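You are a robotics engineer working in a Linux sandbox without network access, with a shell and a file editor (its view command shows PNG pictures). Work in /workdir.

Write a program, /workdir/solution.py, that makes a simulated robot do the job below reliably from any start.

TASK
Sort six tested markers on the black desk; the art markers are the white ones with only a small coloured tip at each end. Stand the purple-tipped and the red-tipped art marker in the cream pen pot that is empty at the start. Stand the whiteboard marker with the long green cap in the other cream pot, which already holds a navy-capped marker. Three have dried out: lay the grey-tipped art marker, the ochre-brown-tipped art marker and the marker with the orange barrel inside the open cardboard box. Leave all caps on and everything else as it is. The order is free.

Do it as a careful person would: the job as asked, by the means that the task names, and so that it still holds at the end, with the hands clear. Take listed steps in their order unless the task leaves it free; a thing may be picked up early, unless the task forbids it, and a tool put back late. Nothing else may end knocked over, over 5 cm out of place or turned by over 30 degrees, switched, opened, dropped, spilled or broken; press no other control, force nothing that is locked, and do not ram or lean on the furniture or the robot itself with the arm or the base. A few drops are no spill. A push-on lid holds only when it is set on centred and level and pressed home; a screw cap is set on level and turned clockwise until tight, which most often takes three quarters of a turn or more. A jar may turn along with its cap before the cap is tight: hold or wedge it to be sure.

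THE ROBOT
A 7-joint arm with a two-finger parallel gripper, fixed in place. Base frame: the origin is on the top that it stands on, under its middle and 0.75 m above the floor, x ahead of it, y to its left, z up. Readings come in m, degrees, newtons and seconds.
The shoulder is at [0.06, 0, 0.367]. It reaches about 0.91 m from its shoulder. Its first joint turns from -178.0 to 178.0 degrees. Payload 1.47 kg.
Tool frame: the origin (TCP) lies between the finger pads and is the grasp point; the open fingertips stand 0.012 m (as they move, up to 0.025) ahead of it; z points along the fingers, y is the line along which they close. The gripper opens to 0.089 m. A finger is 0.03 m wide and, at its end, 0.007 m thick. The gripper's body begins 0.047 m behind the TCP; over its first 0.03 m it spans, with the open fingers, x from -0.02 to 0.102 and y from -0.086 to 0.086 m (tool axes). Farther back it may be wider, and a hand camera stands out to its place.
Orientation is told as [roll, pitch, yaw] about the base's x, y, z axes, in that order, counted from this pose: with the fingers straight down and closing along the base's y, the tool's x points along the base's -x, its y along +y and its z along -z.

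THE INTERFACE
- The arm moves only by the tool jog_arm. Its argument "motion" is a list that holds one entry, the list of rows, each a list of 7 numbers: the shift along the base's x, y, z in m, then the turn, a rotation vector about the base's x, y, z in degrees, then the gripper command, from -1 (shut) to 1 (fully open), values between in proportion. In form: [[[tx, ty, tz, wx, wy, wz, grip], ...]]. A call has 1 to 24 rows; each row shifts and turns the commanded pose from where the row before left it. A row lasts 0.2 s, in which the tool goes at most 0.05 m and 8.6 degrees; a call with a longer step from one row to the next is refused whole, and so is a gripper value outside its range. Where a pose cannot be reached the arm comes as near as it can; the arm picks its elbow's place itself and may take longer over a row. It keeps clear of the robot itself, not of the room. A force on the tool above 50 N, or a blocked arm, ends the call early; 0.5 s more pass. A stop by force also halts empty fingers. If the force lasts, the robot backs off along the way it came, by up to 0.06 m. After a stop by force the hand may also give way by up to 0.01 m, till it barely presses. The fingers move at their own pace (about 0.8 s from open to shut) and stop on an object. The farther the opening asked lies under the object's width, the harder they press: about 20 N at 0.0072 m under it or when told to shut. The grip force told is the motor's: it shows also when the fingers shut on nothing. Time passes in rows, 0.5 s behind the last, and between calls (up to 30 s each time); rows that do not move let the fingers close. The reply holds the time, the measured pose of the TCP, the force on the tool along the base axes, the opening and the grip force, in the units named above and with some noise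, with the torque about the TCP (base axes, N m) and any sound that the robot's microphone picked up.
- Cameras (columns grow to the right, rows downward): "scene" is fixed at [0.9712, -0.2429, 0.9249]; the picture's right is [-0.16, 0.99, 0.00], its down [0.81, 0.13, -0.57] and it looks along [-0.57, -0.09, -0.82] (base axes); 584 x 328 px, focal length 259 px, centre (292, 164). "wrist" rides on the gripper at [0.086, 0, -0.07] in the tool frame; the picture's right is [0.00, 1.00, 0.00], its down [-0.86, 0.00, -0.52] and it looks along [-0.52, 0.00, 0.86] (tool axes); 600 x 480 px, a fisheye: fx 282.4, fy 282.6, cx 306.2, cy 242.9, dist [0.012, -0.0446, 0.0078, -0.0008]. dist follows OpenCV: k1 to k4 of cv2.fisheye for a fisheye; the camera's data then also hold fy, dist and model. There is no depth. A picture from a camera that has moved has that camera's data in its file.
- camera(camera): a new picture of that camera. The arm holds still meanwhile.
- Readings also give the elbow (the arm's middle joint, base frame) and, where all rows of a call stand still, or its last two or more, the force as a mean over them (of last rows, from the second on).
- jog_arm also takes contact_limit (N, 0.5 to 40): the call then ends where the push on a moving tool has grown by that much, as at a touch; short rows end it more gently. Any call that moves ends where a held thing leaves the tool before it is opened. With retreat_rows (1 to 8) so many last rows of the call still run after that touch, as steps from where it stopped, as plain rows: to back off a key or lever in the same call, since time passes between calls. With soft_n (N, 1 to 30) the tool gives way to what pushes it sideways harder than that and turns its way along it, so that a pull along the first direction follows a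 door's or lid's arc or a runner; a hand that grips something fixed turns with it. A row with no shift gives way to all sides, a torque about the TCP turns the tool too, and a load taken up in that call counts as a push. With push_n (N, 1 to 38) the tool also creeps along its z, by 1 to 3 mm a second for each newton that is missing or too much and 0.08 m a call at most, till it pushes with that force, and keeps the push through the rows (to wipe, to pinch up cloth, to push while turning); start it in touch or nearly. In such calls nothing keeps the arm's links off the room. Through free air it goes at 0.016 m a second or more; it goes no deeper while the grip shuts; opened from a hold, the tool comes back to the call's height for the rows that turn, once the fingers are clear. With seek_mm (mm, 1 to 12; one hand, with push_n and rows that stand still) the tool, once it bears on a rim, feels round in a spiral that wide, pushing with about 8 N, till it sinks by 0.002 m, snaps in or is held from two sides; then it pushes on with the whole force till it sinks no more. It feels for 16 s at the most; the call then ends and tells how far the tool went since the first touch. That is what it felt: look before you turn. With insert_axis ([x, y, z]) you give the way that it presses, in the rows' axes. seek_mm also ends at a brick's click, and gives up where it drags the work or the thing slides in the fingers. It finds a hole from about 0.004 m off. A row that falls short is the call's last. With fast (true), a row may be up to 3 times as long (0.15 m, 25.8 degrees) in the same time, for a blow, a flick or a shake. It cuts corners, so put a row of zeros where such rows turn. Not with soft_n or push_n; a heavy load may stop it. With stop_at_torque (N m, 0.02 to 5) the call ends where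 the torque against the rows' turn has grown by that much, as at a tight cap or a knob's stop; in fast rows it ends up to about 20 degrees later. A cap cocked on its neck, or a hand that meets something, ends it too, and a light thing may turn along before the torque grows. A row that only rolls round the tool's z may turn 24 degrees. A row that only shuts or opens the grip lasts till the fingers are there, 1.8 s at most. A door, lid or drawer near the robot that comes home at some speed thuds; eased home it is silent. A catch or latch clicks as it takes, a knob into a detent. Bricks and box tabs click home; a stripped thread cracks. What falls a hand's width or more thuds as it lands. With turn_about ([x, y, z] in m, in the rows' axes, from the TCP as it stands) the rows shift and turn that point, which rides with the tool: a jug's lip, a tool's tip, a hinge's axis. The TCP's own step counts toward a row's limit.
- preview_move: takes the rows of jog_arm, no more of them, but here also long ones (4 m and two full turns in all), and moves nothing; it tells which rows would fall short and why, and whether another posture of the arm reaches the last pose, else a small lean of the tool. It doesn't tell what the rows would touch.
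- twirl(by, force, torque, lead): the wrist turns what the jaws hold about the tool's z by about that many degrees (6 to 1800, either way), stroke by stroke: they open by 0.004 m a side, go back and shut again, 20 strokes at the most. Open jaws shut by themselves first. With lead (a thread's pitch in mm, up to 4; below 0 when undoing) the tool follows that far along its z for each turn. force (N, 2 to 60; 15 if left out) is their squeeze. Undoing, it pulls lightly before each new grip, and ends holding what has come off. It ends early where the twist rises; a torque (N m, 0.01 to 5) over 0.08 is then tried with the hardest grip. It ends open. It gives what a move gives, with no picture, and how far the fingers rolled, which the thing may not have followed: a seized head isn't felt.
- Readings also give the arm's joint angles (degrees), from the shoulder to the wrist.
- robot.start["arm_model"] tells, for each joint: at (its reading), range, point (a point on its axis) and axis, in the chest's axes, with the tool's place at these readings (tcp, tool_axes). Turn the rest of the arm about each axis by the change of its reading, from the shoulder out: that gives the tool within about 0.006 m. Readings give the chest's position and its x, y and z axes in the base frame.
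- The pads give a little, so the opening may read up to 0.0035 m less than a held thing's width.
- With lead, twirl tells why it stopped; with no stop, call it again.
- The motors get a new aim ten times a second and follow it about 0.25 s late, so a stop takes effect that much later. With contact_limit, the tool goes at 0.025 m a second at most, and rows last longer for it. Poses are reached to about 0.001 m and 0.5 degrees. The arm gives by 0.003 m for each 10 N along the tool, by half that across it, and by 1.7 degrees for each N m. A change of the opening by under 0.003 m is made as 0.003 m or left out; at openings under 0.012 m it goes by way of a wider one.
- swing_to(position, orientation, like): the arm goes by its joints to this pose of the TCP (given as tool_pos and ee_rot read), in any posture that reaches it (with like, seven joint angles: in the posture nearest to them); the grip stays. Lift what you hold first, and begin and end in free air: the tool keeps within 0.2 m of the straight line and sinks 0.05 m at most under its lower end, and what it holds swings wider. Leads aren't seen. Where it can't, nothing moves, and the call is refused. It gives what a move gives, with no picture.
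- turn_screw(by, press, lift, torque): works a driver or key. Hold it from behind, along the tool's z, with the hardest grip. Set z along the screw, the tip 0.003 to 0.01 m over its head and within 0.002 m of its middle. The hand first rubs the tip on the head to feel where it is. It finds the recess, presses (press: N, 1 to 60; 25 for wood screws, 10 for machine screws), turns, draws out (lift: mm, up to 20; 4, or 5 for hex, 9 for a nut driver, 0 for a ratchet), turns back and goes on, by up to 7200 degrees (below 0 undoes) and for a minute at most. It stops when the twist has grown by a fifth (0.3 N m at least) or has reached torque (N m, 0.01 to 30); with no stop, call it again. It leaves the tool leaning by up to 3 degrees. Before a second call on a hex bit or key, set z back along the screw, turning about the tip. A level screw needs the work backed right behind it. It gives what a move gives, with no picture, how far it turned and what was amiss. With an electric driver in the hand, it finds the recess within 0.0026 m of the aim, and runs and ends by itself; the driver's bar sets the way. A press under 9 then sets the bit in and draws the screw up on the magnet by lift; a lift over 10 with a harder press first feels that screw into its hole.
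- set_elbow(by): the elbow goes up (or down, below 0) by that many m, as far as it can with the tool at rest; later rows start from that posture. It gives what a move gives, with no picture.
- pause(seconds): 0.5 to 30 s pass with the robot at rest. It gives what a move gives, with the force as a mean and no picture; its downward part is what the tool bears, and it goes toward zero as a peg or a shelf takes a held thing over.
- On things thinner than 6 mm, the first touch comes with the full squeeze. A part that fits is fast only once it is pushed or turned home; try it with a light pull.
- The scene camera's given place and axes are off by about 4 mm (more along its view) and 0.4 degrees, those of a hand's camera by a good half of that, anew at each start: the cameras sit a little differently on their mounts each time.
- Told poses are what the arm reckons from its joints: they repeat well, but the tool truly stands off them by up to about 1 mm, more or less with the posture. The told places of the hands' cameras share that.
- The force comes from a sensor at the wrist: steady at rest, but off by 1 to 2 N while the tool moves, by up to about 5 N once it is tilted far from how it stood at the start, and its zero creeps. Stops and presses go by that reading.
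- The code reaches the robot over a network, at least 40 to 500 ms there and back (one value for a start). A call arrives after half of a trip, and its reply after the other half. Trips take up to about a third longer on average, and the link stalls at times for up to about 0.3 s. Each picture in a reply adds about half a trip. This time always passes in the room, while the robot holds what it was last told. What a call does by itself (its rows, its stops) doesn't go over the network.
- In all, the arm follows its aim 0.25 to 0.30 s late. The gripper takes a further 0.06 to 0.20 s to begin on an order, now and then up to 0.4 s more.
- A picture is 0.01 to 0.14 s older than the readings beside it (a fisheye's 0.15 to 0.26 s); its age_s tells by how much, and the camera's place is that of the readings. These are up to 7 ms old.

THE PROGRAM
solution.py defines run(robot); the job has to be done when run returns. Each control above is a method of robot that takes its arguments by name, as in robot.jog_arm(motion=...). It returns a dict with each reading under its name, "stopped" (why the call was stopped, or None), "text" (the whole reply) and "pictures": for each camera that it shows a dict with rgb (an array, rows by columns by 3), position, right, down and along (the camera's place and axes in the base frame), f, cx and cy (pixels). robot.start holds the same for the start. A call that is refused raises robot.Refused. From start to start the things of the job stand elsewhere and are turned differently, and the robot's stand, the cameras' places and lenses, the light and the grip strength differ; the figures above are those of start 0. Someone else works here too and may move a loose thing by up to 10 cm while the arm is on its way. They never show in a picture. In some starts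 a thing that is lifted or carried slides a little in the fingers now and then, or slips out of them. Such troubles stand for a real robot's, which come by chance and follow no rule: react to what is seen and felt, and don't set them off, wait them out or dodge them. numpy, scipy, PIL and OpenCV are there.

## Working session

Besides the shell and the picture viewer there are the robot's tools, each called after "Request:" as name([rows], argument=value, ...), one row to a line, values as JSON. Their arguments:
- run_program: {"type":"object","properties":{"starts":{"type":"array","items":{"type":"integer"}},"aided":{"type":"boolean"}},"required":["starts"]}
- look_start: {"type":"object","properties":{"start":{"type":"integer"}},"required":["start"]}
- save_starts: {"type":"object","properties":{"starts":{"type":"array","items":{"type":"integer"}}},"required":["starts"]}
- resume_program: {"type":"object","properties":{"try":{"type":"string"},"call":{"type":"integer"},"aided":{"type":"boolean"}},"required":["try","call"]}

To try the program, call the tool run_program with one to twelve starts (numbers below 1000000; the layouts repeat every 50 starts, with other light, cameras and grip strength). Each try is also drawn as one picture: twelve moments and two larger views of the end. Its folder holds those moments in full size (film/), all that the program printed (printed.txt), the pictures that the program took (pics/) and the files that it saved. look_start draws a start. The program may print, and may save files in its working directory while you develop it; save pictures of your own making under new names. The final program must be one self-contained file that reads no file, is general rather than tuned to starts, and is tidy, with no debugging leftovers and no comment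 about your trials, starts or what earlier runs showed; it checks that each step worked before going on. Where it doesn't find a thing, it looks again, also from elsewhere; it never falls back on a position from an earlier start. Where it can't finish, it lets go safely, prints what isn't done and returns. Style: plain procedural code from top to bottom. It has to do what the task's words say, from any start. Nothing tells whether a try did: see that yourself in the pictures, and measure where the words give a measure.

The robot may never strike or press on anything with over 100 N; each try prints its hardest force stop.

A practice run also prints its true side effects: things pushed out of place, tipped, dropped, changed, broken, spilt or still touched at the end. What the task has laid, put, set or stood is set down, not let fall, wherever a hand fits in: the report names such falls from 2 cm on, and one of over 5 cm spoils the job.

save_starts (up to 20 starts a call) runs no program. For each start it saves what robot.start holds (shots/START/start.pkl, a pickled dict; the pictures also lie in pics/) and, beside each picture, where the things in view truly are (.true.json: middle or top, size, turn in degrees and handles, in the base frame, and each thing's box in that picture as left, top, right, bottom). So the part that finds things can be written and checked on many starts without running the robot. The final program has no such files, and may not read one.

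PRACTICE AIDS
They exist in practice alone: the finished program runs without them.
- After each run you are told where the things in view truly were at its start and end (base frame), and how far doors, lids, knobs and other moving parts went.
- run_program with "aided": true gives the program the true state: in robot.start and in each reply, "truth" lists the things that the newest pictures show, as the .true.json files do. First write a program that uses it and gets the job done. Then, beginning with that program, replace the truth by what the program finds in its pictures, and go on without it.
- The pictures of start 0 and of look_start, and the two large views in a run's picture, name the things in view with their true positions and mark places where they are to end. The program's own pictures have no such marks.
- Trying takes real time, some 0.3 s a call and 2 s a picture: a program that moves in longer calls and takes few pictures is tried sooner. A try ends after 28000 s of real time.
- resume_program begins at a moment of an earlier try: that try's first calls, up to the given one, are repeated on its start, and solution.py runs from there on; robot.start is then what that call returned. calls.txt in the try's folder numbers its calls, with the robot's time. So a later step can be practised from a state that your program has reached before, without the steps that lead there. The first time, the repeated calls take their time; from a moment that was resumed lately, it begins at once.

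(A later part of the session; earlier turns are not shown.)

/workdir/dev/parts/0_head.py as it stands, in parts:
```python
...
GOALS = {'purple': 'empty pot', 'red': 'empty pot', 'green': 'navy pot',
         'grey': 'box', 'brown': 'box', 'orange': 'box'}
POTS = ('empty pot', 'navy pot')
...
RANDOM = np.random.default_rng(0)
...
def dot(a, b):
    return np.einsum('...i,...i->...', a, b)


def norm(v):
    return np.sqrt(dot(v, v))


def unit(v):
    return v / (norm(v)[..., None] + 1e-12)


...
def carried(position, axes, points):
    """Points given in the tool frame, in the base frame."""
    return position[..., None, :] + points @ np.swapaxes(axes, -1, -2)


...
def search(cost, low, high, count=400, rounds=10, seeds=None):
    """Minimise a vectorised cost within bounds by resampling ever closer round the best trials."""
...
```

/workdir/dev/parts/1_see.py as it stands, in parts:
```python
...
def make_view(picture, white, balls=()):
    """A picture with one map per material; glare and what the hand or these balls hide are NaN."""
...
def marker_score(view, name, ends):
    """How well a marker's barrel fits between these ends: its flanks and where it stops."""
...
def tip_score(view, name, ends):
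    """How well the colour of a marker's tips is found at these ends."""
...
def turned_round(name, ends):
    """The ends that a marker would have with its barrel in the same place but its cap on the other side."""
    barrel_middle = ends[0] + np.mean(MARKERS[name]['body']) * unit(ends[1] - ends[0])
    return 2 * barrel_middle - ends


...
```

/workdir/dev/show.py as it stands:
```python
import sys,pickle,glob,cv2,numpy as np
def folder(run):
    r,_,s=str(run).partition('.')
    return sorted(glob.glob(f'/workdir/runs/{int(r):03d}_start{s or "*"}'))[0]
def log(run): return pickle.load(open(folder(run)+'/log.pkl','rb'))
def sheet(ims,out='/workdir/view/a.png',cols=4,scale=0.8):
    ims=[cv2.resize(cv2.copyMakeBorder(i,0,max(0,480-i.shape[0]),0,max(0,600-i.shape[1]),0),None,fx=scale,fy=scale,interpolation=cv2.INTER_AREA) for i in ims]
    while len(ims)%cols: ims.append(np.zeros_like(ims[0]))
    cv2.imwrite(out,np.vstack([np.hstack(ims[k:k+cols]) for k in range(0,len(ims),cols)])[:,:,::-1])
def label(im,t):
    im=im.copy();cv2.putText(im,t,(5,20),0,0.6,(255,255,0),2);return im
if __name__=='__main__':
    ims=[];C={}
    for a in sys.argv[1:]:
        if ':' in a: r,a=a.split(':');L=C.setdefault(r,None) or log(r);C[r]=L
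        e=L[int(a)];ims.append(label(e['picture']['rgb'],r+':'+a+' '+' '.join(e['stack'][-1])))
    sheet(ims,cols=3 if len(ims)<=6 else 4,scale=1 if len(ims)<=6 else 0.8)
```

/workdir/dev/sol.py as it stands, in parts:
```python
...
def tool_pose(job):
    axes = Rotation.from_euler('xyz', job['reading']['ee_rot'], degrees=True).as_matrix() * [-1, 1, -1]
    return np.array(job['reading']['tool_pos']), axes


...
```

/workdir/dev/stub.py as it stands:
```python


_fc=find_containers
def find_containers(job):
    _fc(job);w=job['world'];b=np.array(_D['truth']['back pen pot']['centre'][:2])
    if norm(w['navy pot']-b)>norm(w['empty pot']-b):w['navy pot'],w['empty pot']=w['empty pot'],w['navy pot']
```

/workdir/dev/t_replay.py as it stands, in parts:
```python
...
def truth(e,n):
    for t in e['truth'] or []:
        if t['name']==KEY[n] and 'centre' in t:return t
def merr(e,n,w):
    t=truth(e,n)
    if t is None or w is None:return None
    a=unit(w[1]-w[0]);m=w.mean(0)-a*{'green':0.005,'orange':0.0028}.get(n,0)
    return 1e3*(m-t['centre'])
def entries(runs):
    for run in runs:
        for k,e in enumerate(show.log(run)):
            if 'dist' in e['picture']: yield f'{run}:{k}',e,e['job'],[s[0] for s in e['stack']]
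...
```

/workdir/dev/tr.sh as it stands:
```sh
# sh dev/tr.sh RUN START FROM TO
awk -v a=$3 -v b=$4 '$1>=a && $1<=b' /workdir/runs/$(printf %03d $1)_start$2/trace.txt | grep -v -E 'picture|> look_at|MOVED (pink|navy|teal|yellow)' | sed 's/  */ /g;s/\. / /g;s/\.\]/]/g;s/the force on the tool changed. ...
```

View /workdir/view/a.png

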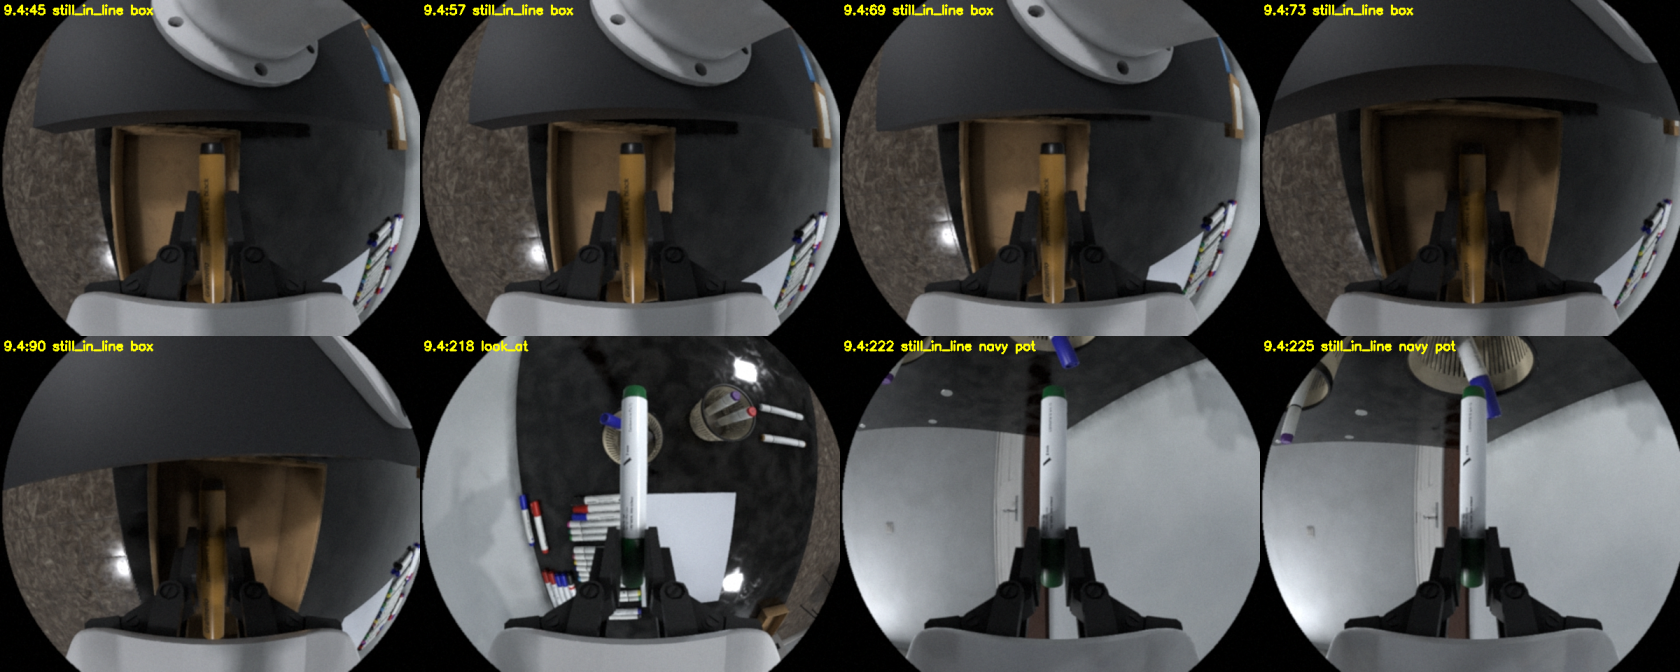

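```bash
cd /workdir/dev; cat > t_slide.py <<'EOF'
from t_replay import *
for run in sys.argv[1:]:
    last=None;out=[]
    for tag,e,job,st in entries([run]):
        n=job['held']
        if not n:last=None;continue
        t=truth(e,n)
        if not t:continue
        p,a=tool_pose(job);c=(t['centre']-p)@a
        w=carried(p,a,job['in hand']);al=unit(w[1]-w[0])
        if last is None: first=c;out.append([n,0])
        out[-1][1]=max(out[-1][1],round(1e3*norm(c-first),1));last=c
    print(run,out)
EOF
python t_slide.py 8.2 8.13 9.1 9.3 9.4 9.6 9.11 9.14 9.17 9.24 9.27 9.32 | sed 's/np.float64//g'; cd ..; grep -h -E 'w 0.00' runs/009*/trace.txt | head; sh dev/tr.sh 9 14 120 142 | grep -v '> '; sh dev/tr.sh 9 11 143 162 | grep -E 'standing|plan|MOVED';  sh dev/tr.sh 9 6 120 146 | grep -E 'standing|plan|MOVED'
```

```text
8.2 [['orange', (0.9)], ['purple', (3.0)], ['red', (2.7)], ['green', (3.4)], ['brown', (0.9)], ['grey', (1.1)]]
8.13 [['grey', (1.0)], ['brown', (0.6)], ['green', (1.1)], ['purple', (1.3)], ['red', (2.0)], ['orange', (1.6)], ['orange', (1.0)]]
9.1 [['orange', (1.3)], ['purple', (2.1)], ['red', (2.1)], ['green', (1.4)], ['brown', (0.9)]]
9.3 [['orange', (1.5)]]
9.4 [['orange', (1.4)], ['orange', (1.0)], ['purple', (1.7)], ['red', (2.2)], ['green', (2.1)], ['brown', (1.2)], ['grey', (1.5)]]
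9.6 [['orange', (1.0)], ['purple', (1.6)], ['red', (1.6)], ['green', (1.0)], ['brown', (0.8)], ['grey', (0.8)]]
9.11 [['orange', (1.2)], ['grey', (0.7)], ['brown', (1.3)], ['green', (0.7)], ['purple', (1.0)], ['red', (0.9)]]
9.14 [['orange', (1.2)], ['grey', (0.6)], ['brown', (1.1)], ['green', (1.3)], ['purple', (1.2)], ['red', (1.1)]]
9.17 [['orange', (0.7)], ['purple', (1.1)], ['red', (0.9)], ['green', (1.6)], ['brown', (0.7)], ['grey', (0.5)]]
9.24 [['orange', (1.2)], ['brown', (0.9)], ['green', (1.0)], ['purple', (1.0)], ['red', (0.6)]]
9.27 [['orange', (1.8)], ['purple', (1.4)], ['red', (2.1)], ['green', (2.1)], ['brown', (0.9)], ['grey', (0.8)]]
9.32 [['orange', (1.4)], ['purple', (1.1)], ['red', (1.6)], ['green', (2.0)], ['brown', (0.9)], ['grey', (1.3)]]
120 180.3 jog [0.331 0.281 0.03 ] [ 34 37 18 123 -37 49 173] w 0.0147 F [0 0.3 0.3] 
121 181.7 jog [0.331 0.281 0.141] [ 30 21 25 125 -27 61 164] w 0.0147 F [ 0 0 -0.4] 
121 183.5 < pick_up brown True 
121 183.5 < plan_rest brown box ([-0.002, 0.017, 3.108, 0.007, 0.067], 2.134) 
123 183.5 jog [0.793 0.145 0.231] [ -6 66 42 42 -33 70 -32] w 0.0147 F [0.3 0 0.3] 
125 191.6 < note_held 0.006 0.75 ERR mm [-0.4 -0.9 2.2] yaw -0.1 tilt 77/104 [[67.261, 0.0, 54.243], [-70.267, 0.0, -8.101]]
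125 191.6 < note_container box True 0.88 0.40 ERR mm [-1.9 2.2] yaw -0.2 
125 191.6 < note_inside orange box True 0.65 ERR mm [-2 0.7 -1 ] yaw 0.0 tilt 90/90 
125 191.6 < plan_rest brown box ([-0.002, 0.016, 3.121, 0.009, 0.095], 2.417) 
127 191.6 jog [0.82 0.203 0.132] [ -8 77 47 48 -37 47 -39] w 0.0147 F [0.2 0.2 0.2] 
128 195.3 swing [0.82 0.202 0.132] [ 10 68 4 51 16 42 -59] w 0.0147 
130 198.6 < note_held 0.006 0.79 ERR mm [-1.2 -1.7 4.6] yaw 0.2 tilt 87/91 [[66.748, 0.0, 55.768], [-67.294, 0.0, -13.756]]
130 198.6 < still_in_line box True 
131 198.6 jog [0.82 0.201 0.099] [ 8 70 7 53 18 36 -63] w 0.0147 F [ 0.5 -0.1 0.4] 
133 202.5 < note_held 0.003 0.82 ERR mm [-1.1 -2.1 5 ] yaw 0.5 tilt 89/89 [[66.538, 0.0, 55.987], [-66.054, 0.0, -16.266]]
133 202.5 < note_container box True 0.64 ERR mm [-2 5.9] yaw -0.5 
133 202.5 < still_in_line box True 
134 202.5 jog [0.82 0.204 0.095] [ 8 71 8 54 18 34 -64] w 0.0147 F [ 0.4 -0.1 0.2] 
135 204.2 jog [0.82 0.204 0.049] [ 8 78 9 48 18 33 -65] w 0.0147 F [0.3 0 1.1] STOP stopped in row 12: 
137 208.6 < note_held 0.003 0.76 ERR mm [-2.2 -3.1 7.5] yaw 0.5 tilt 90/90 [[65.966, 0.0, 53.661], [-66.236, 0.0, -19.299]]
137 208.6 < still_in_line box True 
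138 208.6 jog [0.82 0.204 0.049] [ 8 78 9 48 18 33 -65] w 0.0205 F [ 0.2 -0.1 1 ] 
139 210.5 jog [0.818 0.204 0.128] [ 7 66 9 57 18 35 -63] w 0.0205 F [ 0.3 -0.2 0.3] 
139 212.1 < lower_onto box True 
139 212.1 < put_down box True 
140 212.1 jog [0.819 0.204 0.128] [ 7 66 9 57 18 35 -63] w 0.0888 F [ 0.3 -0.4 0.8] 
142 213.9 jog [0.803 0.161 0.162] [ 8 61 2 57 15 48 -50] w 0.0888 F [0.9 0.2 0.7] 
145 213.8 < standing_in navy ([[0.321, -0.08, 0.006], [0.322, -0.107, 0.145]], 0.933) 
145 213.8 < plan_rest green navy pot ([0.002, 0.006, 4.458, 0.0, -0.004, 0.003], 0.063) 
156 234.6 MOVED green-capped Fernsteep whiteboard marker [0.34, -0.074, 0.065] [0.339, -0.092, 0.063] 76.0 75.0 22
161 244.9 < standing_in navy ([[0.336, -0.047, 0.006], [0.316, -0.108, 0.133]], 0.908) 
161 244.9 < standing_in green ([[0.351, -0.068, 0.006], [0.336, -0.115, 0.129]], 0.870) 
161 244.9 < plan_grip purple empty pot (-1, [0.7, 0.024, -0.001], 0.077) 
123 216.8 < plan_rest green navy pot ([-0.014, 0.012, 2.777, 0.007, -0.005, 0.016], 0.750) 
127 223.4 < standing_in navy ([[0.828, 0.401, 0.006], [0.833, 0.405, 0.148]], 0.844) 
127 223.4 < plan_rest green navy pot ([0.002, 0.001, 1.989, 0.002, 0.008, 0.003], 0.103) 
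144 259.1 < standing_in navy ([[0.822, 0.35, 0.006], [0.839, 0.408, 0.134]], 0.796) 
144 259.1 < standing_in green ([[0.821, 0.349, 0.006], [0.823, 0.384, 0.133]], 0.802) 
144 259.1 < plan_grip brown box (-1, [0.074, 0.067, -0.13], 113.753) 
144 259.1 < plan_rake brown ([0.354, 0.007, 0.081], 0.213) 
```

```bash
cd /workdir/dev; cat > t_held.py <<'EOF'
from t_replay import *
def fit(view,name,position,axes,expected,bounds):
    along = unit(expected[1] - expected[0])
    pivot = expected[0] + dot([0, 0, 0.018] - expected[0], along) * along
    def ends_for(changes):
        slide, turn, sink, aside = changes.T
        ends = expected - pivot + slide[:, None, None] * along
        ends = ends @ Rotation.from_rotvec(np.outer(turn, [0, -1, 0])).as_matrix()
        return ends + pivot + sink[:, None, None] * np.cross(along, [0, 1, 0]) + aside[:, None, None] * [0, 1, 0]
    def cost(changes):
        ends = carried(position, axes, ends_for(changes))
        return (0.05 * norm(changes / [0.03, 0.3, 0.006, 0.01])- marker_score(view, name, ends) - 0.3 * tip_score(view, name, ends))
    bounds=np.array(bounds)
    c,v=search(cost,-bounds,bounds,count=250)
    return ends_for(c[None])[0]-[0,c[3],0],-v,ends_for
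res={}
for run in sys.argv[1:]:
    base=None
    for tag,e,job,st in entries([run]):
        n=job['held']
        if not n:base=None;continue
        p,a=tool_pose(job);t=truth(e,n)
        if p[2]<0.08 or not t or (GOALS[n] in POTS and p[2]<0.2):continue
        if base is None:
            base=job['in hand']
            if n=='orange':base=min((base,turned_round(n,base)),key=lambda b:norm(merr(e,n,carried(p,a,b))))
        v=make_view(e['picture'],job['white'])
        ef=fit(v,n,p,a,base,[1e-5]*4)[2]
        for label,ch in (('none',[0,0,0,0]),('slide10',[0.01*RANDOM.choice([-1,1]),0,0,0]),('turn8',[0,0.14*RANDOM.choice([-1,1]),0,0]),('turn17',[0,0.3*RANDOM.choice([-1,1]),0,0])):
            prior=ef(np.array([ch]))[0]
            w0,s0,_=fit(v,n,p,a,prior,[0.004,0.015,0.002,0.004]);w1,s1,_=fit(v,n,p,a,prior,[0.04,0.6,0.003,0.004])
            res.setdefault((GOALS[n] in POTS,n=='orange',label),[]).append((s1-s0,s0,1e3*norm(w0-base).max(),1e3*norm(w1-base).max(),1e3*norm(merr(e,n,carried(p,a,base))),1e3*norm(merr(e,n,carried(p,a,w0)))))
np.set_printoptions(precision=2)
for k in sorted(res):
    r=np.array(res[k]);print(k,len(r),'gain',np.percentile(r[:,0],[0,10,50,90,100]),'s0',np.percentile(r[:,1],[0,50]),'free err',np.percentile(r[:,3],[50,90,100]),*(['kin/tight',np.percentile(r[:,4],[50,100]),np.percentile(r[:,5],[50,100])] if k[2]=='none' else []))
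EOF
time python t_held.py 8.2 8.13 9.1 9.4 9.6 9.11 9.14 9.17 9.27 9.32
```

```text
(False, False, 'none') 64 gain [-0.02 -0.01  0.    0.03  0.07] s0 [0.71 0.83] free err [ 3.6  17.3  28.19] kin/tight [1583.96 3200.6 ] [1191.05 3308.52]
(False, False, 'slide10') 64 gain [0.03 0.14 0.24 0.36 0.44] s0 [0.27 0.6 ] free err [ 4.6  18.06 32.12]
(False, False, 'turn17') 64 gain [0.   0.   0.07 0.18 0.33] s0 [0.56 0.75] free err [10.48 24.17 39.43]
(False, False, 'turn8') 64 gain [-0.   -0.    0.06  0.17  0.31] s0 [0.63 0.78] free err [ 7.74 17.9  31.94]
(False, True, 'none') 55 gain [-0.02 -0.    0.    0.01  0.02] s0 [0.6 0.9] free err [ 4.38  8.29 24.  ] kin/tight [1823.41 3055.64] [1874.89 4889.61]
(False, True, 'slide10') 55 gain [0.01 0.16 0.27 0.47 0.56] s0 [0.4 0.6] free err [ 4.64 12.88 60.25]
(False, True, 'turn17') 55 gain [-0.   -0.    0.1   0.3   0.37] s0 [0.41 0.77] free err [ 7.93 31.59 80.73]
(False, True, 'turn8') 55 gain [-0.    0.    0.02  0.25  0.33] s0 [0.37 0.82] free err [ 6.15 20.22 69.67]
(True, False, 'none') 92 gain [-0.08 -0.01  0.    0.04  0.1 ] s0 [0.53 0.83] free err [ 2.93  9.69 39.75] kin/tight [1620.86 4205.78] [2041.91 4160.69]
(True, False, 'slide10') 92 gain [0.11 0.15 0.29 0.45 0.66] s0 [0.11 0.51] free err [ 3.24  7.81 62.99]
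(True, False, 'turn17') 92 gain [0.06 0.16 0.27 0.32 0.38] s0 [0.28 0.52] free err [ 4.12 11.41 62.17]
(True, False, 'turn8') 92 gain [0.   0.04 0.22 0.3  0.33] s0 [0.3  0.58] free err [ 3.31 10.09 62.61]
real	1m2.844s
user	1m2.817s
sys	0m0.212s
```

```bash
cd /workdir && cat dev/build.sh && wc -l dev/parts/* && cat dev/parts/0_head* dev/parts/1_see*
```

```text
cd /workdir; cat dev/parts/*.py > dev/sol.py
case "$1" in
 dev) cat dev/sol.py dev/wrap.py > solution.py;;
 stub) cat dev/sol.py dev/stub.py dev/wrap.py > solution.py;;
 final) cp dev/sol.py solution.py;;
esac
  110 dev/parts/0_head.py
  226 dev/parts/1_see.py
  110 dev/parts/2_find.py
  138 dev/parts/3_arm.py
  206 dev/parts/4_plan.py
  122 dev/parts/5_move.py
  162 dev/parts/6_know.py
  158 dev/parts/7_job.py
 1232 total
"""Sort six markers on a desk into two pen pots and a cardboard box.

Things are found by fitting their known shapes to the camera pictures. Grips, set-down poses and
paths are searched with a model of the arm and the hand. Lengths are in metres and angles in
radians, in the base frame unless a name says otherwise. The desk top is the plane z = 0.
"""
import cv2
import numpy as np
from scipy.spatial.transform import Rotation

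# ---------------------------------------------------------------- the things of the job

GOALS = {'purple': 'empty pot', 'red': 'empty pot', 'green': 'navy pot',
         'grey': 'box', 'brown': 'box', 'orange': 'box'}
POTS = ('empty pot', 'navy pot')

# A marker is kept as its two ends, the capped one last. 'body' is the stretch of the barrel and
# 'tips' are the coloured stretches, measured from the first end; 'hue' is the colour of the tips,
# or None for black.
ART = {'length': 0.151, 'radius': 0.0073, 'barrel': 'white', 'body': (0.006, 0.145),
       'tips': ((0.001, 0.004), (0.147, 0.150))}
MARKERS = {
    'purple': dict(ART, hue=(0.25, -0.50)),
    'red': dict(ART, hue=(1.05, 0.00)),
    'brown': dict(ART, hue=(0.25, 0.40)),
    'grey': dict(ART, hue=(0.00, 0.00)),
    'green': {'length': 0.132, 'radius': 0.008, 'barrel': 'white', 'body': (0.008, 0.098),
              'tips': ((0.002, 0.006), (0.103, 0.112), (0.118, 0.128)), 'hue': (-0.68, 0.50)},
    'orange': {'length': 0.147, 'radius': 0.008, 'barrel': 'orange', 'body': (0.008, 0.117),
               'tips': ((0.003, 0.004), (0.124, 0.128), (0.134, 0.140)), 'hue': None},
    'navy': {'length': 0.142, 'radius': 0.0085, 'barrel': 'white', 'body': (0.008, 0.105),
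             'tips': ((0.002, 0.006), (0.110, 0.120), (0.126, 0.138)), 'hue': (0.00, -1.10)},
}

POT_HEIGHT, POT_FLOOR, POT_TOP_RADIUS, POT_FOOT_RADIUS = 0.113, 0.004, 0.0435, 0.0385
BOX_HALF, BOX_HEIGHT, BOX_FLOOR, BOX_WALL = np.array([0.0875, 0.0525]), 0.045, 0.003, 0.003

UP = np.array([0.0, 0.0, 1.0])
RANDOM = np.random.default_rng(0)


# ---------------------------------------------------------------- small helpers

def dot(a, b):
    return np.einsum('...i,...i->...', a, b)


def norm(v):
    return np.sqrt(dot(v, v))


def unit(v):
    return v / (norm(v)[..., None] + 1e-12)


def vector(x, y, z):
    return np.stack(np.broadcast_arrays(x, y, z), -1)


def level(yaw):
    """The horizontal unit vector with this heading."""
    return vector(np.cos(yaw), np.sin(yaw), 0.0)


def ramp(x, zero, one):
    return np.clip((x - zero) / (one - zero), 0, 1)


def frame(first, second):
    """Orthonormal axes (as columns) that keep the first direction and come closest to the second."""
    third = unit(np.cross(first, second))
    return np.stack(np.broadcast_arrays(first, np.cross(third, first), third), -1)


def carried(position, axes, points):
    """Points given in the tool frame, in the base frame."""
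    return position[..., None, :] + points @ np.swapaxes(axes, -1, -2)


def shortfall(room, wanted):
    """A cost that is 0 with the wanted room to spare, 1 with half of it and 16 with none."""
    lack = 2 * np.maximum(1 - room / wanted, 0)
    return np.minimum(lack ** 4, 32 * lack)


def search(cost, low, high, count=400, rounds=10, seeds=None):
    """Minimise a vectorised cost within bounds by resampling ever closer round the best trials."""
    low, high = np.asarray(low, float), np.asarray(high, float)
    trials = RANDOM.uniform(low, high, (2 * count, len(low)))
    if seeds is not None:
        trials = np.vstack([np.clip(seeds, low, high), trials])
    costs = cost(trials)
    for spread in np.geomspace(0.15, 0.008, rounds):
        best = np.argsort(costs)[:max(count // 20, 4)]
        steps = RANDOM.normal(size=(count, len(low))) * RANDOM.uniform(0.2, 1, (count, 1))
        fresh = np.clip(trials[RANDOM.choice(best, count)] + spread * (high - low) * steps, low, high)
        trials, costs = np.vstack([trials[best], fresh]), np.concatenate([costs[best], cost(fresh)])
    return trials[np.argmin(costs)], costs.min()


def polish(score, poses, spans):
    """Improve many poses at once, one coordinate after the other, in ever finer steps."""
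    for share in (1, 0.4, 0.15, 0.05):
        for step in share * np.diag(spans)[np.nonzero(spans)]:
            trials = poses[:, None] + np.linspace(-1, 1, 11)[:, None] * step
            scores = score(trials.reshape(-1, len(spans))).reshape(len(poses), -1)
            poses = trials[np.arange(len(poses)), scores.argmax(1)]
    return poses, scores.max(1)


# ---------------------------------------------------------------- pictures

def white_of(picture):
    """The colour that white things have in this camera."""
    pixels = picture['rgb'].reshape(-1, 3).astype(float)
    least, most = pixels.min(1), pixels.max(1)
    neutral = (most < 250) & (most - least < 0.25 * most)
    bright = np.percentile(least[neutral], 97)
    white = np.median(pixels[neutral & (least > 0.75 * bright)], 0)
    return white * bright / white.mean()


def hue_of(rgb):
    """Red over green and green over blue, relative to the brightness."""
    return -np.diff(rgb, axis=-1) / (rgb.mean(-1, keepdims=True) + 0.05)


def make_view(picture, white, balls=()):
    """A picture with one map per material; glare and what the hand or these balls hide are NaN."""
    raw = picture['rgb']
    rgb = cv2.GaussianBlur(raw.astype(np.float32), (0, 0), 0.6) / white.astype(np.float32)
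    hue = hue_of(cv2.GaussianBlur(rgb, (0, 0), 0.8))
    glare = cv2.morphologyEx((raw.min(2) > 240).astype(np.uint8), cv2.MORPH_OPEN, np.ones((4, 4)))
    blind = cv2.dilate(glare, np.ones((5, 5)))
    for centre, radius in balls:
        cv2.circle(blind, np.rint(pixels_of(picture, centre)).astype(int).tolist(), int(radius / pixel_size(picture, centre)), 1, -1)
    blind = blind > 0
    if 'dist' in picture:
        rows, columns = np.indices(blind.shape)
        blind |= (rows > 418) | (np.hypot(columns - picture['cx'], rows - picture['cy']) > 295)
    rgb[blind] = np.nan
    light, red, yellow = rgb.mean(2), hue[..., 0], hue[..., 1]
    cream = ramp(yellow, 0.03, 0.08) * ramp(yellow, 0.30, 0.22) * ramp(red, 0.17, 0.11) * ramp(red, -0.03, 0.02)
    card = ramp(yellow, 0.13, 0.22) * ramp(red, 0.12, 0.20) * ramp(red, 0.60, 0.45)
    return dict(picture, rgb=rgb, light=light, yellow=yellow, white=np.minimum(rgb.min(2), 1.1),
                orange=np.clip(rgb[..., 0] - 1.6 * rgb[..., 2], 0, 1) * ramp(yellow, 0.1, 0.3) * 2,
                cream=cream * ramp(light, 0.15, 0.45), card=card * ramp(light, 0.08, 0.25))


def pixels_of(view, points):
    """Where points lie in the picture, as columns and rows."""
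    rays = points - view['position']
    x, y, z = rays @ view['right'], rays @ view['down'], rays @ view['along']
    if 'dist' in view:
        off = np.hypot(x, y) + 1e-9
        angle = np.minimum(np.arctan2(off, z), 1.3)
        scale = angle * np.polyval([*view['dist'][::-1], 1], angle ** 2) / off
    else:
        scale = 1 / np.maximum(z, 0.01)
    return view['cx'] + view['f'] * x * scale, view['cy'] + view.get('fy', view['f']) * y * scale


def sample(view, key, points):
    """The values of a map where the points appear."""
    columns, rows = (c.reshape(len(points), -1).astype(np.float32) for c in pixels_of(view, points))
    values = cv2.remap(view[key], columns, rows, cv2.INTER_LINEAR, borderValue=(np.nan,) * 4)
    return values.reshape(points.shape[:-1] + view[key].shape[2:])


def seen_mean(values, share=0.6):
    """The mean of each trial's visible samples, lowered when less than that share is visible."""
    values = values.reshape(len(values), -1)
    return np.nansum(values, 1) / np.maximum(np.isfinite(values).sum(1), share * values.shape[1])


def pixel_size(view, points):
    return norm(points - view['position']) / view['f']


def edge_step(view, key, points, outward, wide):
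    """How much a map falls across an outline, taken both closely and more widely."""
    near = 1.2 * pixel_size(view, points)[..., None]
    steps = [sample(view, key, points - d * outward) - sample(view, key, points + d * outward)
             for d in (near, np.maximum(wide, 1.5 * near))]
    return (steps[0] + steps[1]) / 2


# ---------------------------------------------------------------- how well a shape fits a view

def pot_score(view, places):
    """How well a pot fits at these places: cream inside its dark rim, and cream up to its outline."""
    foot = vector(places[:, 0], places[:, 1], 0.0)[:, None]
    outward = level(np.arange(24) * np.pi / 12)
    rim = foot + POT_TOP_RADIUS * outward + (POT_HEIGHT - 0.003) * UP
    across = unit(np.cross(np.cross(UP, outward), rim - view['position']))
    across *= np.sign(dot(across, outward))[..., None]
    inside = rim - (0.004 + 1.2 * pixel_size(view, rim))[..., None] * across
    darker = 1 - sample(view, 'light', rim) / (sample(view, 'light', inside) + 0.03)
    ring = seen_mean(ramp(darker, 0, 0.7) * ramp(sample(view, 'cream', inside), 0.05, 0.5), 0.5)

    to_camera = view['position'] - foot
    facing = np.arctan2(to_camera[..., 1], to_camera[..., 0])
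    taper = (POT_TOP_RADIUS - POT_FOOT_RADIUS) / POT_HEIGHT
    limb = np.arccos(np.minimum((POT_FOOT_RADIUS + taper * view['position'][2]) / (norm(to_camera[..., :2]) + 1e-6), 1))
    steps = np.linspace(-1, 1, 14)
    outward = level(facing + np.hstack([0.8 * limb * steps[::2], limb * np.sign(steps), np.pi + (np.pi - limb) * steps]))
    heights = np.hstack([np.full(7, 0.002), 0.1 * np.abs(steps), np.full(14, POT_HEIGHT - 0.004)])
    radii = POT_FOOT_RADIUS + taper * heights - 0.0015 * (heights > 0.105)
    edges = edge_step(view, 'cream', foot + radii[:, None] * outward + heights[:, None] * UP, outward, 0.006)
    side_shown = ramp(limb[:, 0], 0.5, 1.1)
    outline = (side_shown * seen_mean(edges[:, :21], 0.4) + 0.7 * seen_mean(edges[:, 21:], 0.4)) / (side_shown + 0.7)
    return np.sqrt(np.maximum(outline, 0) * (0.1 + 0.9 * ring))


def box_points(poses, local):
    """Points given in the box's own frame, for each pose (x, y, yaw)."""
    long, across = level(poses[:, 2])[:, None], level(poses[:, 2] + np.pi / 2)[:, None]
    middle = vector(poses[:, 0], poses[:, 1], 0.0)[:, None]
    return middle + local[..., :1] * long + local[..., 1:2] * across + local[..., 2:] * UP


def box_score(view, poses):
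    """Cardboard inside the outline of the box and none outside."""
    long, short = np.linspace(-0.85, 0.85, 7), np.linspace(-0.75, 0.75, 5)
    local = np.vstack([vector(long, side, 0.0) for side in (-1, 1)] + [vector(side, short, 0.0) for side in (-1, 1)])
    foot = box_points(poses, local * [*BOX_HALF, 0])
    outward = box_points(poses * [0, 0, 1], np.trunc(local))
    from_outside = dot(view['position'] - foot, outward) > 0
    outline = foot + np.where(from_outside, 0, BOX_HEIGHT)[..., None] * UP
    edges = seen_mean(edge_step(view, 'card', outline, outward, 0.008), 0.5)
    filled = seen_mean(sample(view, 'card', box_points(poses, local * [0.05, 0.02, 0] + BOX_HEIGHT * UP)), 0.3)
    return edges * ramp(filled, 0.02, 0.15)


def marker_score(view, name, ends):
    """How well a marker's barrel fits between these ends: its flanks and where it stops."""
    kind = MARKERS[name]
    key, radius, (first, last) = kind['barrel'], kind['radius'], kind['body']
    along = unit(ends[:, 1] - ends[:, 0])[:, None]
    axis = ends[:, :1] + np.append(np.linspace(first + 0.004, last - 0.004, 12), [first, last])[:, None] * along
    side = unit(np.cross(along, axis - view['position']))
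    barrel = sample(view, key, axis[:, :12])
    scale = np.maximum(seen_mean(barrel, 0.3), 0.3)[:, None] / 2
    flanks = [edge_step(view, key, axis[:, :12] + 0.9 * radius * s, s, 0.003) for s in (side[:, :12], -side[:, :12])]
    skin = axis[:, 12:] + radius * np.cross(along, side[:, 12:])
    stops = edge_step(view, key, skin, along * [[-1], [1]], 0.004)
    outline = 0.65 * seen_mean(np.tanh(np.hstack(flanks) / scale)) + 0.35 * seen_mean(np.tanh(stops / scale), 0.7)
    return seen_mean(ramp(barrel, 0.15, 0.35)) * outline


def tip_colours(view, name, ends):
    """The colours found at three places on each coloured stretch of a marker."""
    kind = MARKERS[name]
    along = unit(ends[:, 1] - ends[:, 0])[:, None]
    axis = ends[:, :1] + np.concatenate([np.linspace(*stretch, 3) for stretch in kind['tips']])[:, None] * along
    facing = np.cross(along, unit(np.cross(along, axis - view['position'])))
    return sample(view, 'rgb', axis + 0.5 * kind['radius'] * facing).reshape(len(ends), -1, 3, 3)


def hue_match(name, hues):
    """How far hues are those of a marker's tips, from 0 to 1. Blur may have paled them."""
    wanted = np.array(MARKERS[name]['hue'])
    if not wanted.any():
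        return ramp(norm(hues), 0.20, 0.11)
    return ramp(norm(hues) / norm(wanted), 0.2, 0.5) * ramp(dot(unit(hues), unit(wanted)), 0.80, 0.93)


def tip_score(view, name, ends):
    """How well the colour of a marker's tips is found at these ends."""
    colours = tip_colours(view, name, ends)
    if MARKERS[name]['hue'] is None:
        return seen_mean(ramp(colours.mean(-1), 0.4, 0.2), 0.7)
    hues = hue_of(colours)
    strongest = np.take_along_axis(hues, np.nan_to_num(norm(hues)).argmax(2)[..., None, None], 2)
    return seen_mean(hue_match(name, strongest), 0.7)


def round_about(view, points, toward, radius):
    """Five points on the half circle round each point that faces this way in the picture."""
    axes = frame(unit(points - view['position']), toward + 0.001 * view['right'])
    turns = np.linspace(-1.5, 1.5, 5)[:, None]
    return points + radius * (np.cos(turns) * axes[..., 1] + np.sin(turns) * axes[..., 2])


def standing_score(view, name, foot, top):
    """How well a marker fits in a pot, seen from above: a coloured top, and a barrel paler than the pot."""
    radius, along = MARKERS[name]['radius'], unit(top - foot)[:, None]
    head = top[:, None] - 0.002 * along
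    on, over, beyond = (seen_mean(hue_match(name, hue_of(sample(view, 'rgb', round_about(view, head, along, size * radius)))))
                        for size in (-0.55, 0.55, 1.4))
    axis = foot[:, None] + np.linspace(0.008, 0.095, 10)[:, None] * along
    side = unit(np.cross(along + 0.001 * view['right'], axis - view['position']))
    flanks = seen_mean(np.hstack([edge_step(view, 'pale', axis + radius * s, s, 0.004) for s in (side, -side)]))
    past_foot = seen_mean(sample(view, 'pale', round_about(view, foot[:, None], -along, 1.4 * radius)))
    barrel = 0.4 * flanks + 0.35 * seen_mean(sample(view, 'pale', axis)) + 0.25 * (1 - past_foot)
    return ((on + over) / 2 - 0.6 * beyond) * (0.4 + 0.6 * barrel)


def lying(name, poses, floor):
    """The ends of a marker at each pose: x, y, heading, shift along it, and pitch with one end on the floor."""
    x, y, heading, shift, pitch = poses.T
    half, radius = MARKERS[name]['length'] / 2, MARKERS[name]['radius']
    middle = vector(x, y, floor + radius + half * np.abs(np.sin(pitch))) + shift[:, None] * level(heading)
    along = np.cos(pitch)[:, None] * level(heading) + np.sin(pitch)[:, None] * UP
    return middle[:, None] + along[:, None] * [[-half], [half]]


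def turned_round(name, ends):
    """The ends that a marker would have with its barrel in the same place but its cap on the other side."""
    barrel_middle = ends[0] + np.mean(MARKERS[name]['body']) * unit(ends[1] - ends[0])
    return 2 * barrel_middle - ends


def bars_in(view, key, middle, span, count):
    """Poses (x, y, yaw) of the clearest marker-wide bars of a map, seen from above."""
    step = 0.002
    ticks = np.arange(-span, span, step)
    top = np.nan_to_num(sample(view, key, vector(middle[0] + ticks, middle[1] + ticks[:, None], 0.008)))
    size, centre = top.shape, ((len(ticks) - 1) / 2,) * 2
    yaws, strengths = np.arange(0, np.pi, np.pi / 36), []
    for yaw in yaws:
        turn = cv2.getRotationMatrix2D(centre, np.degrees(yaw), 1)
        lines = cv2.blur(cv2.warpAffine(top, turn, size), (45, 1))
        core, gaps = cv2.blur(lines, (1, 3)), cv2.erode(lines, np.ones((4, 1)))
        bar = core - np.maximum(np.roll(gaps, 5, 0), np.roll(gaps, -5, 0))
        strengths.append(cv2.warpAffine(bar, turn, size, flags=cv2.WARP_INVERSE_MAP | cv2.INTER_LINEAR))
    strength, heading, bars = np.max(strengths, 0), yaws[np.argmax(strengths, 0)], []
    while len(bars) < count and strength.max() > 0.05:
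        row, column = np.unravel_index(strength.argmax(), size)
        yaw = heading[row, column]
        bars.append([middle[0] + ticks[column], middle[1] + ticks[row], yaw])
        reach = np.array([np.cos(yaw), np.sin(yaw)]) * 0.06 / step
        cv2.line(strength, *(np.rint([column, row] + s * reach).astype(int).tolist() for s in (-1, 1)), 0, 7)
    return np.reshape(bars, (-1, 3))
```

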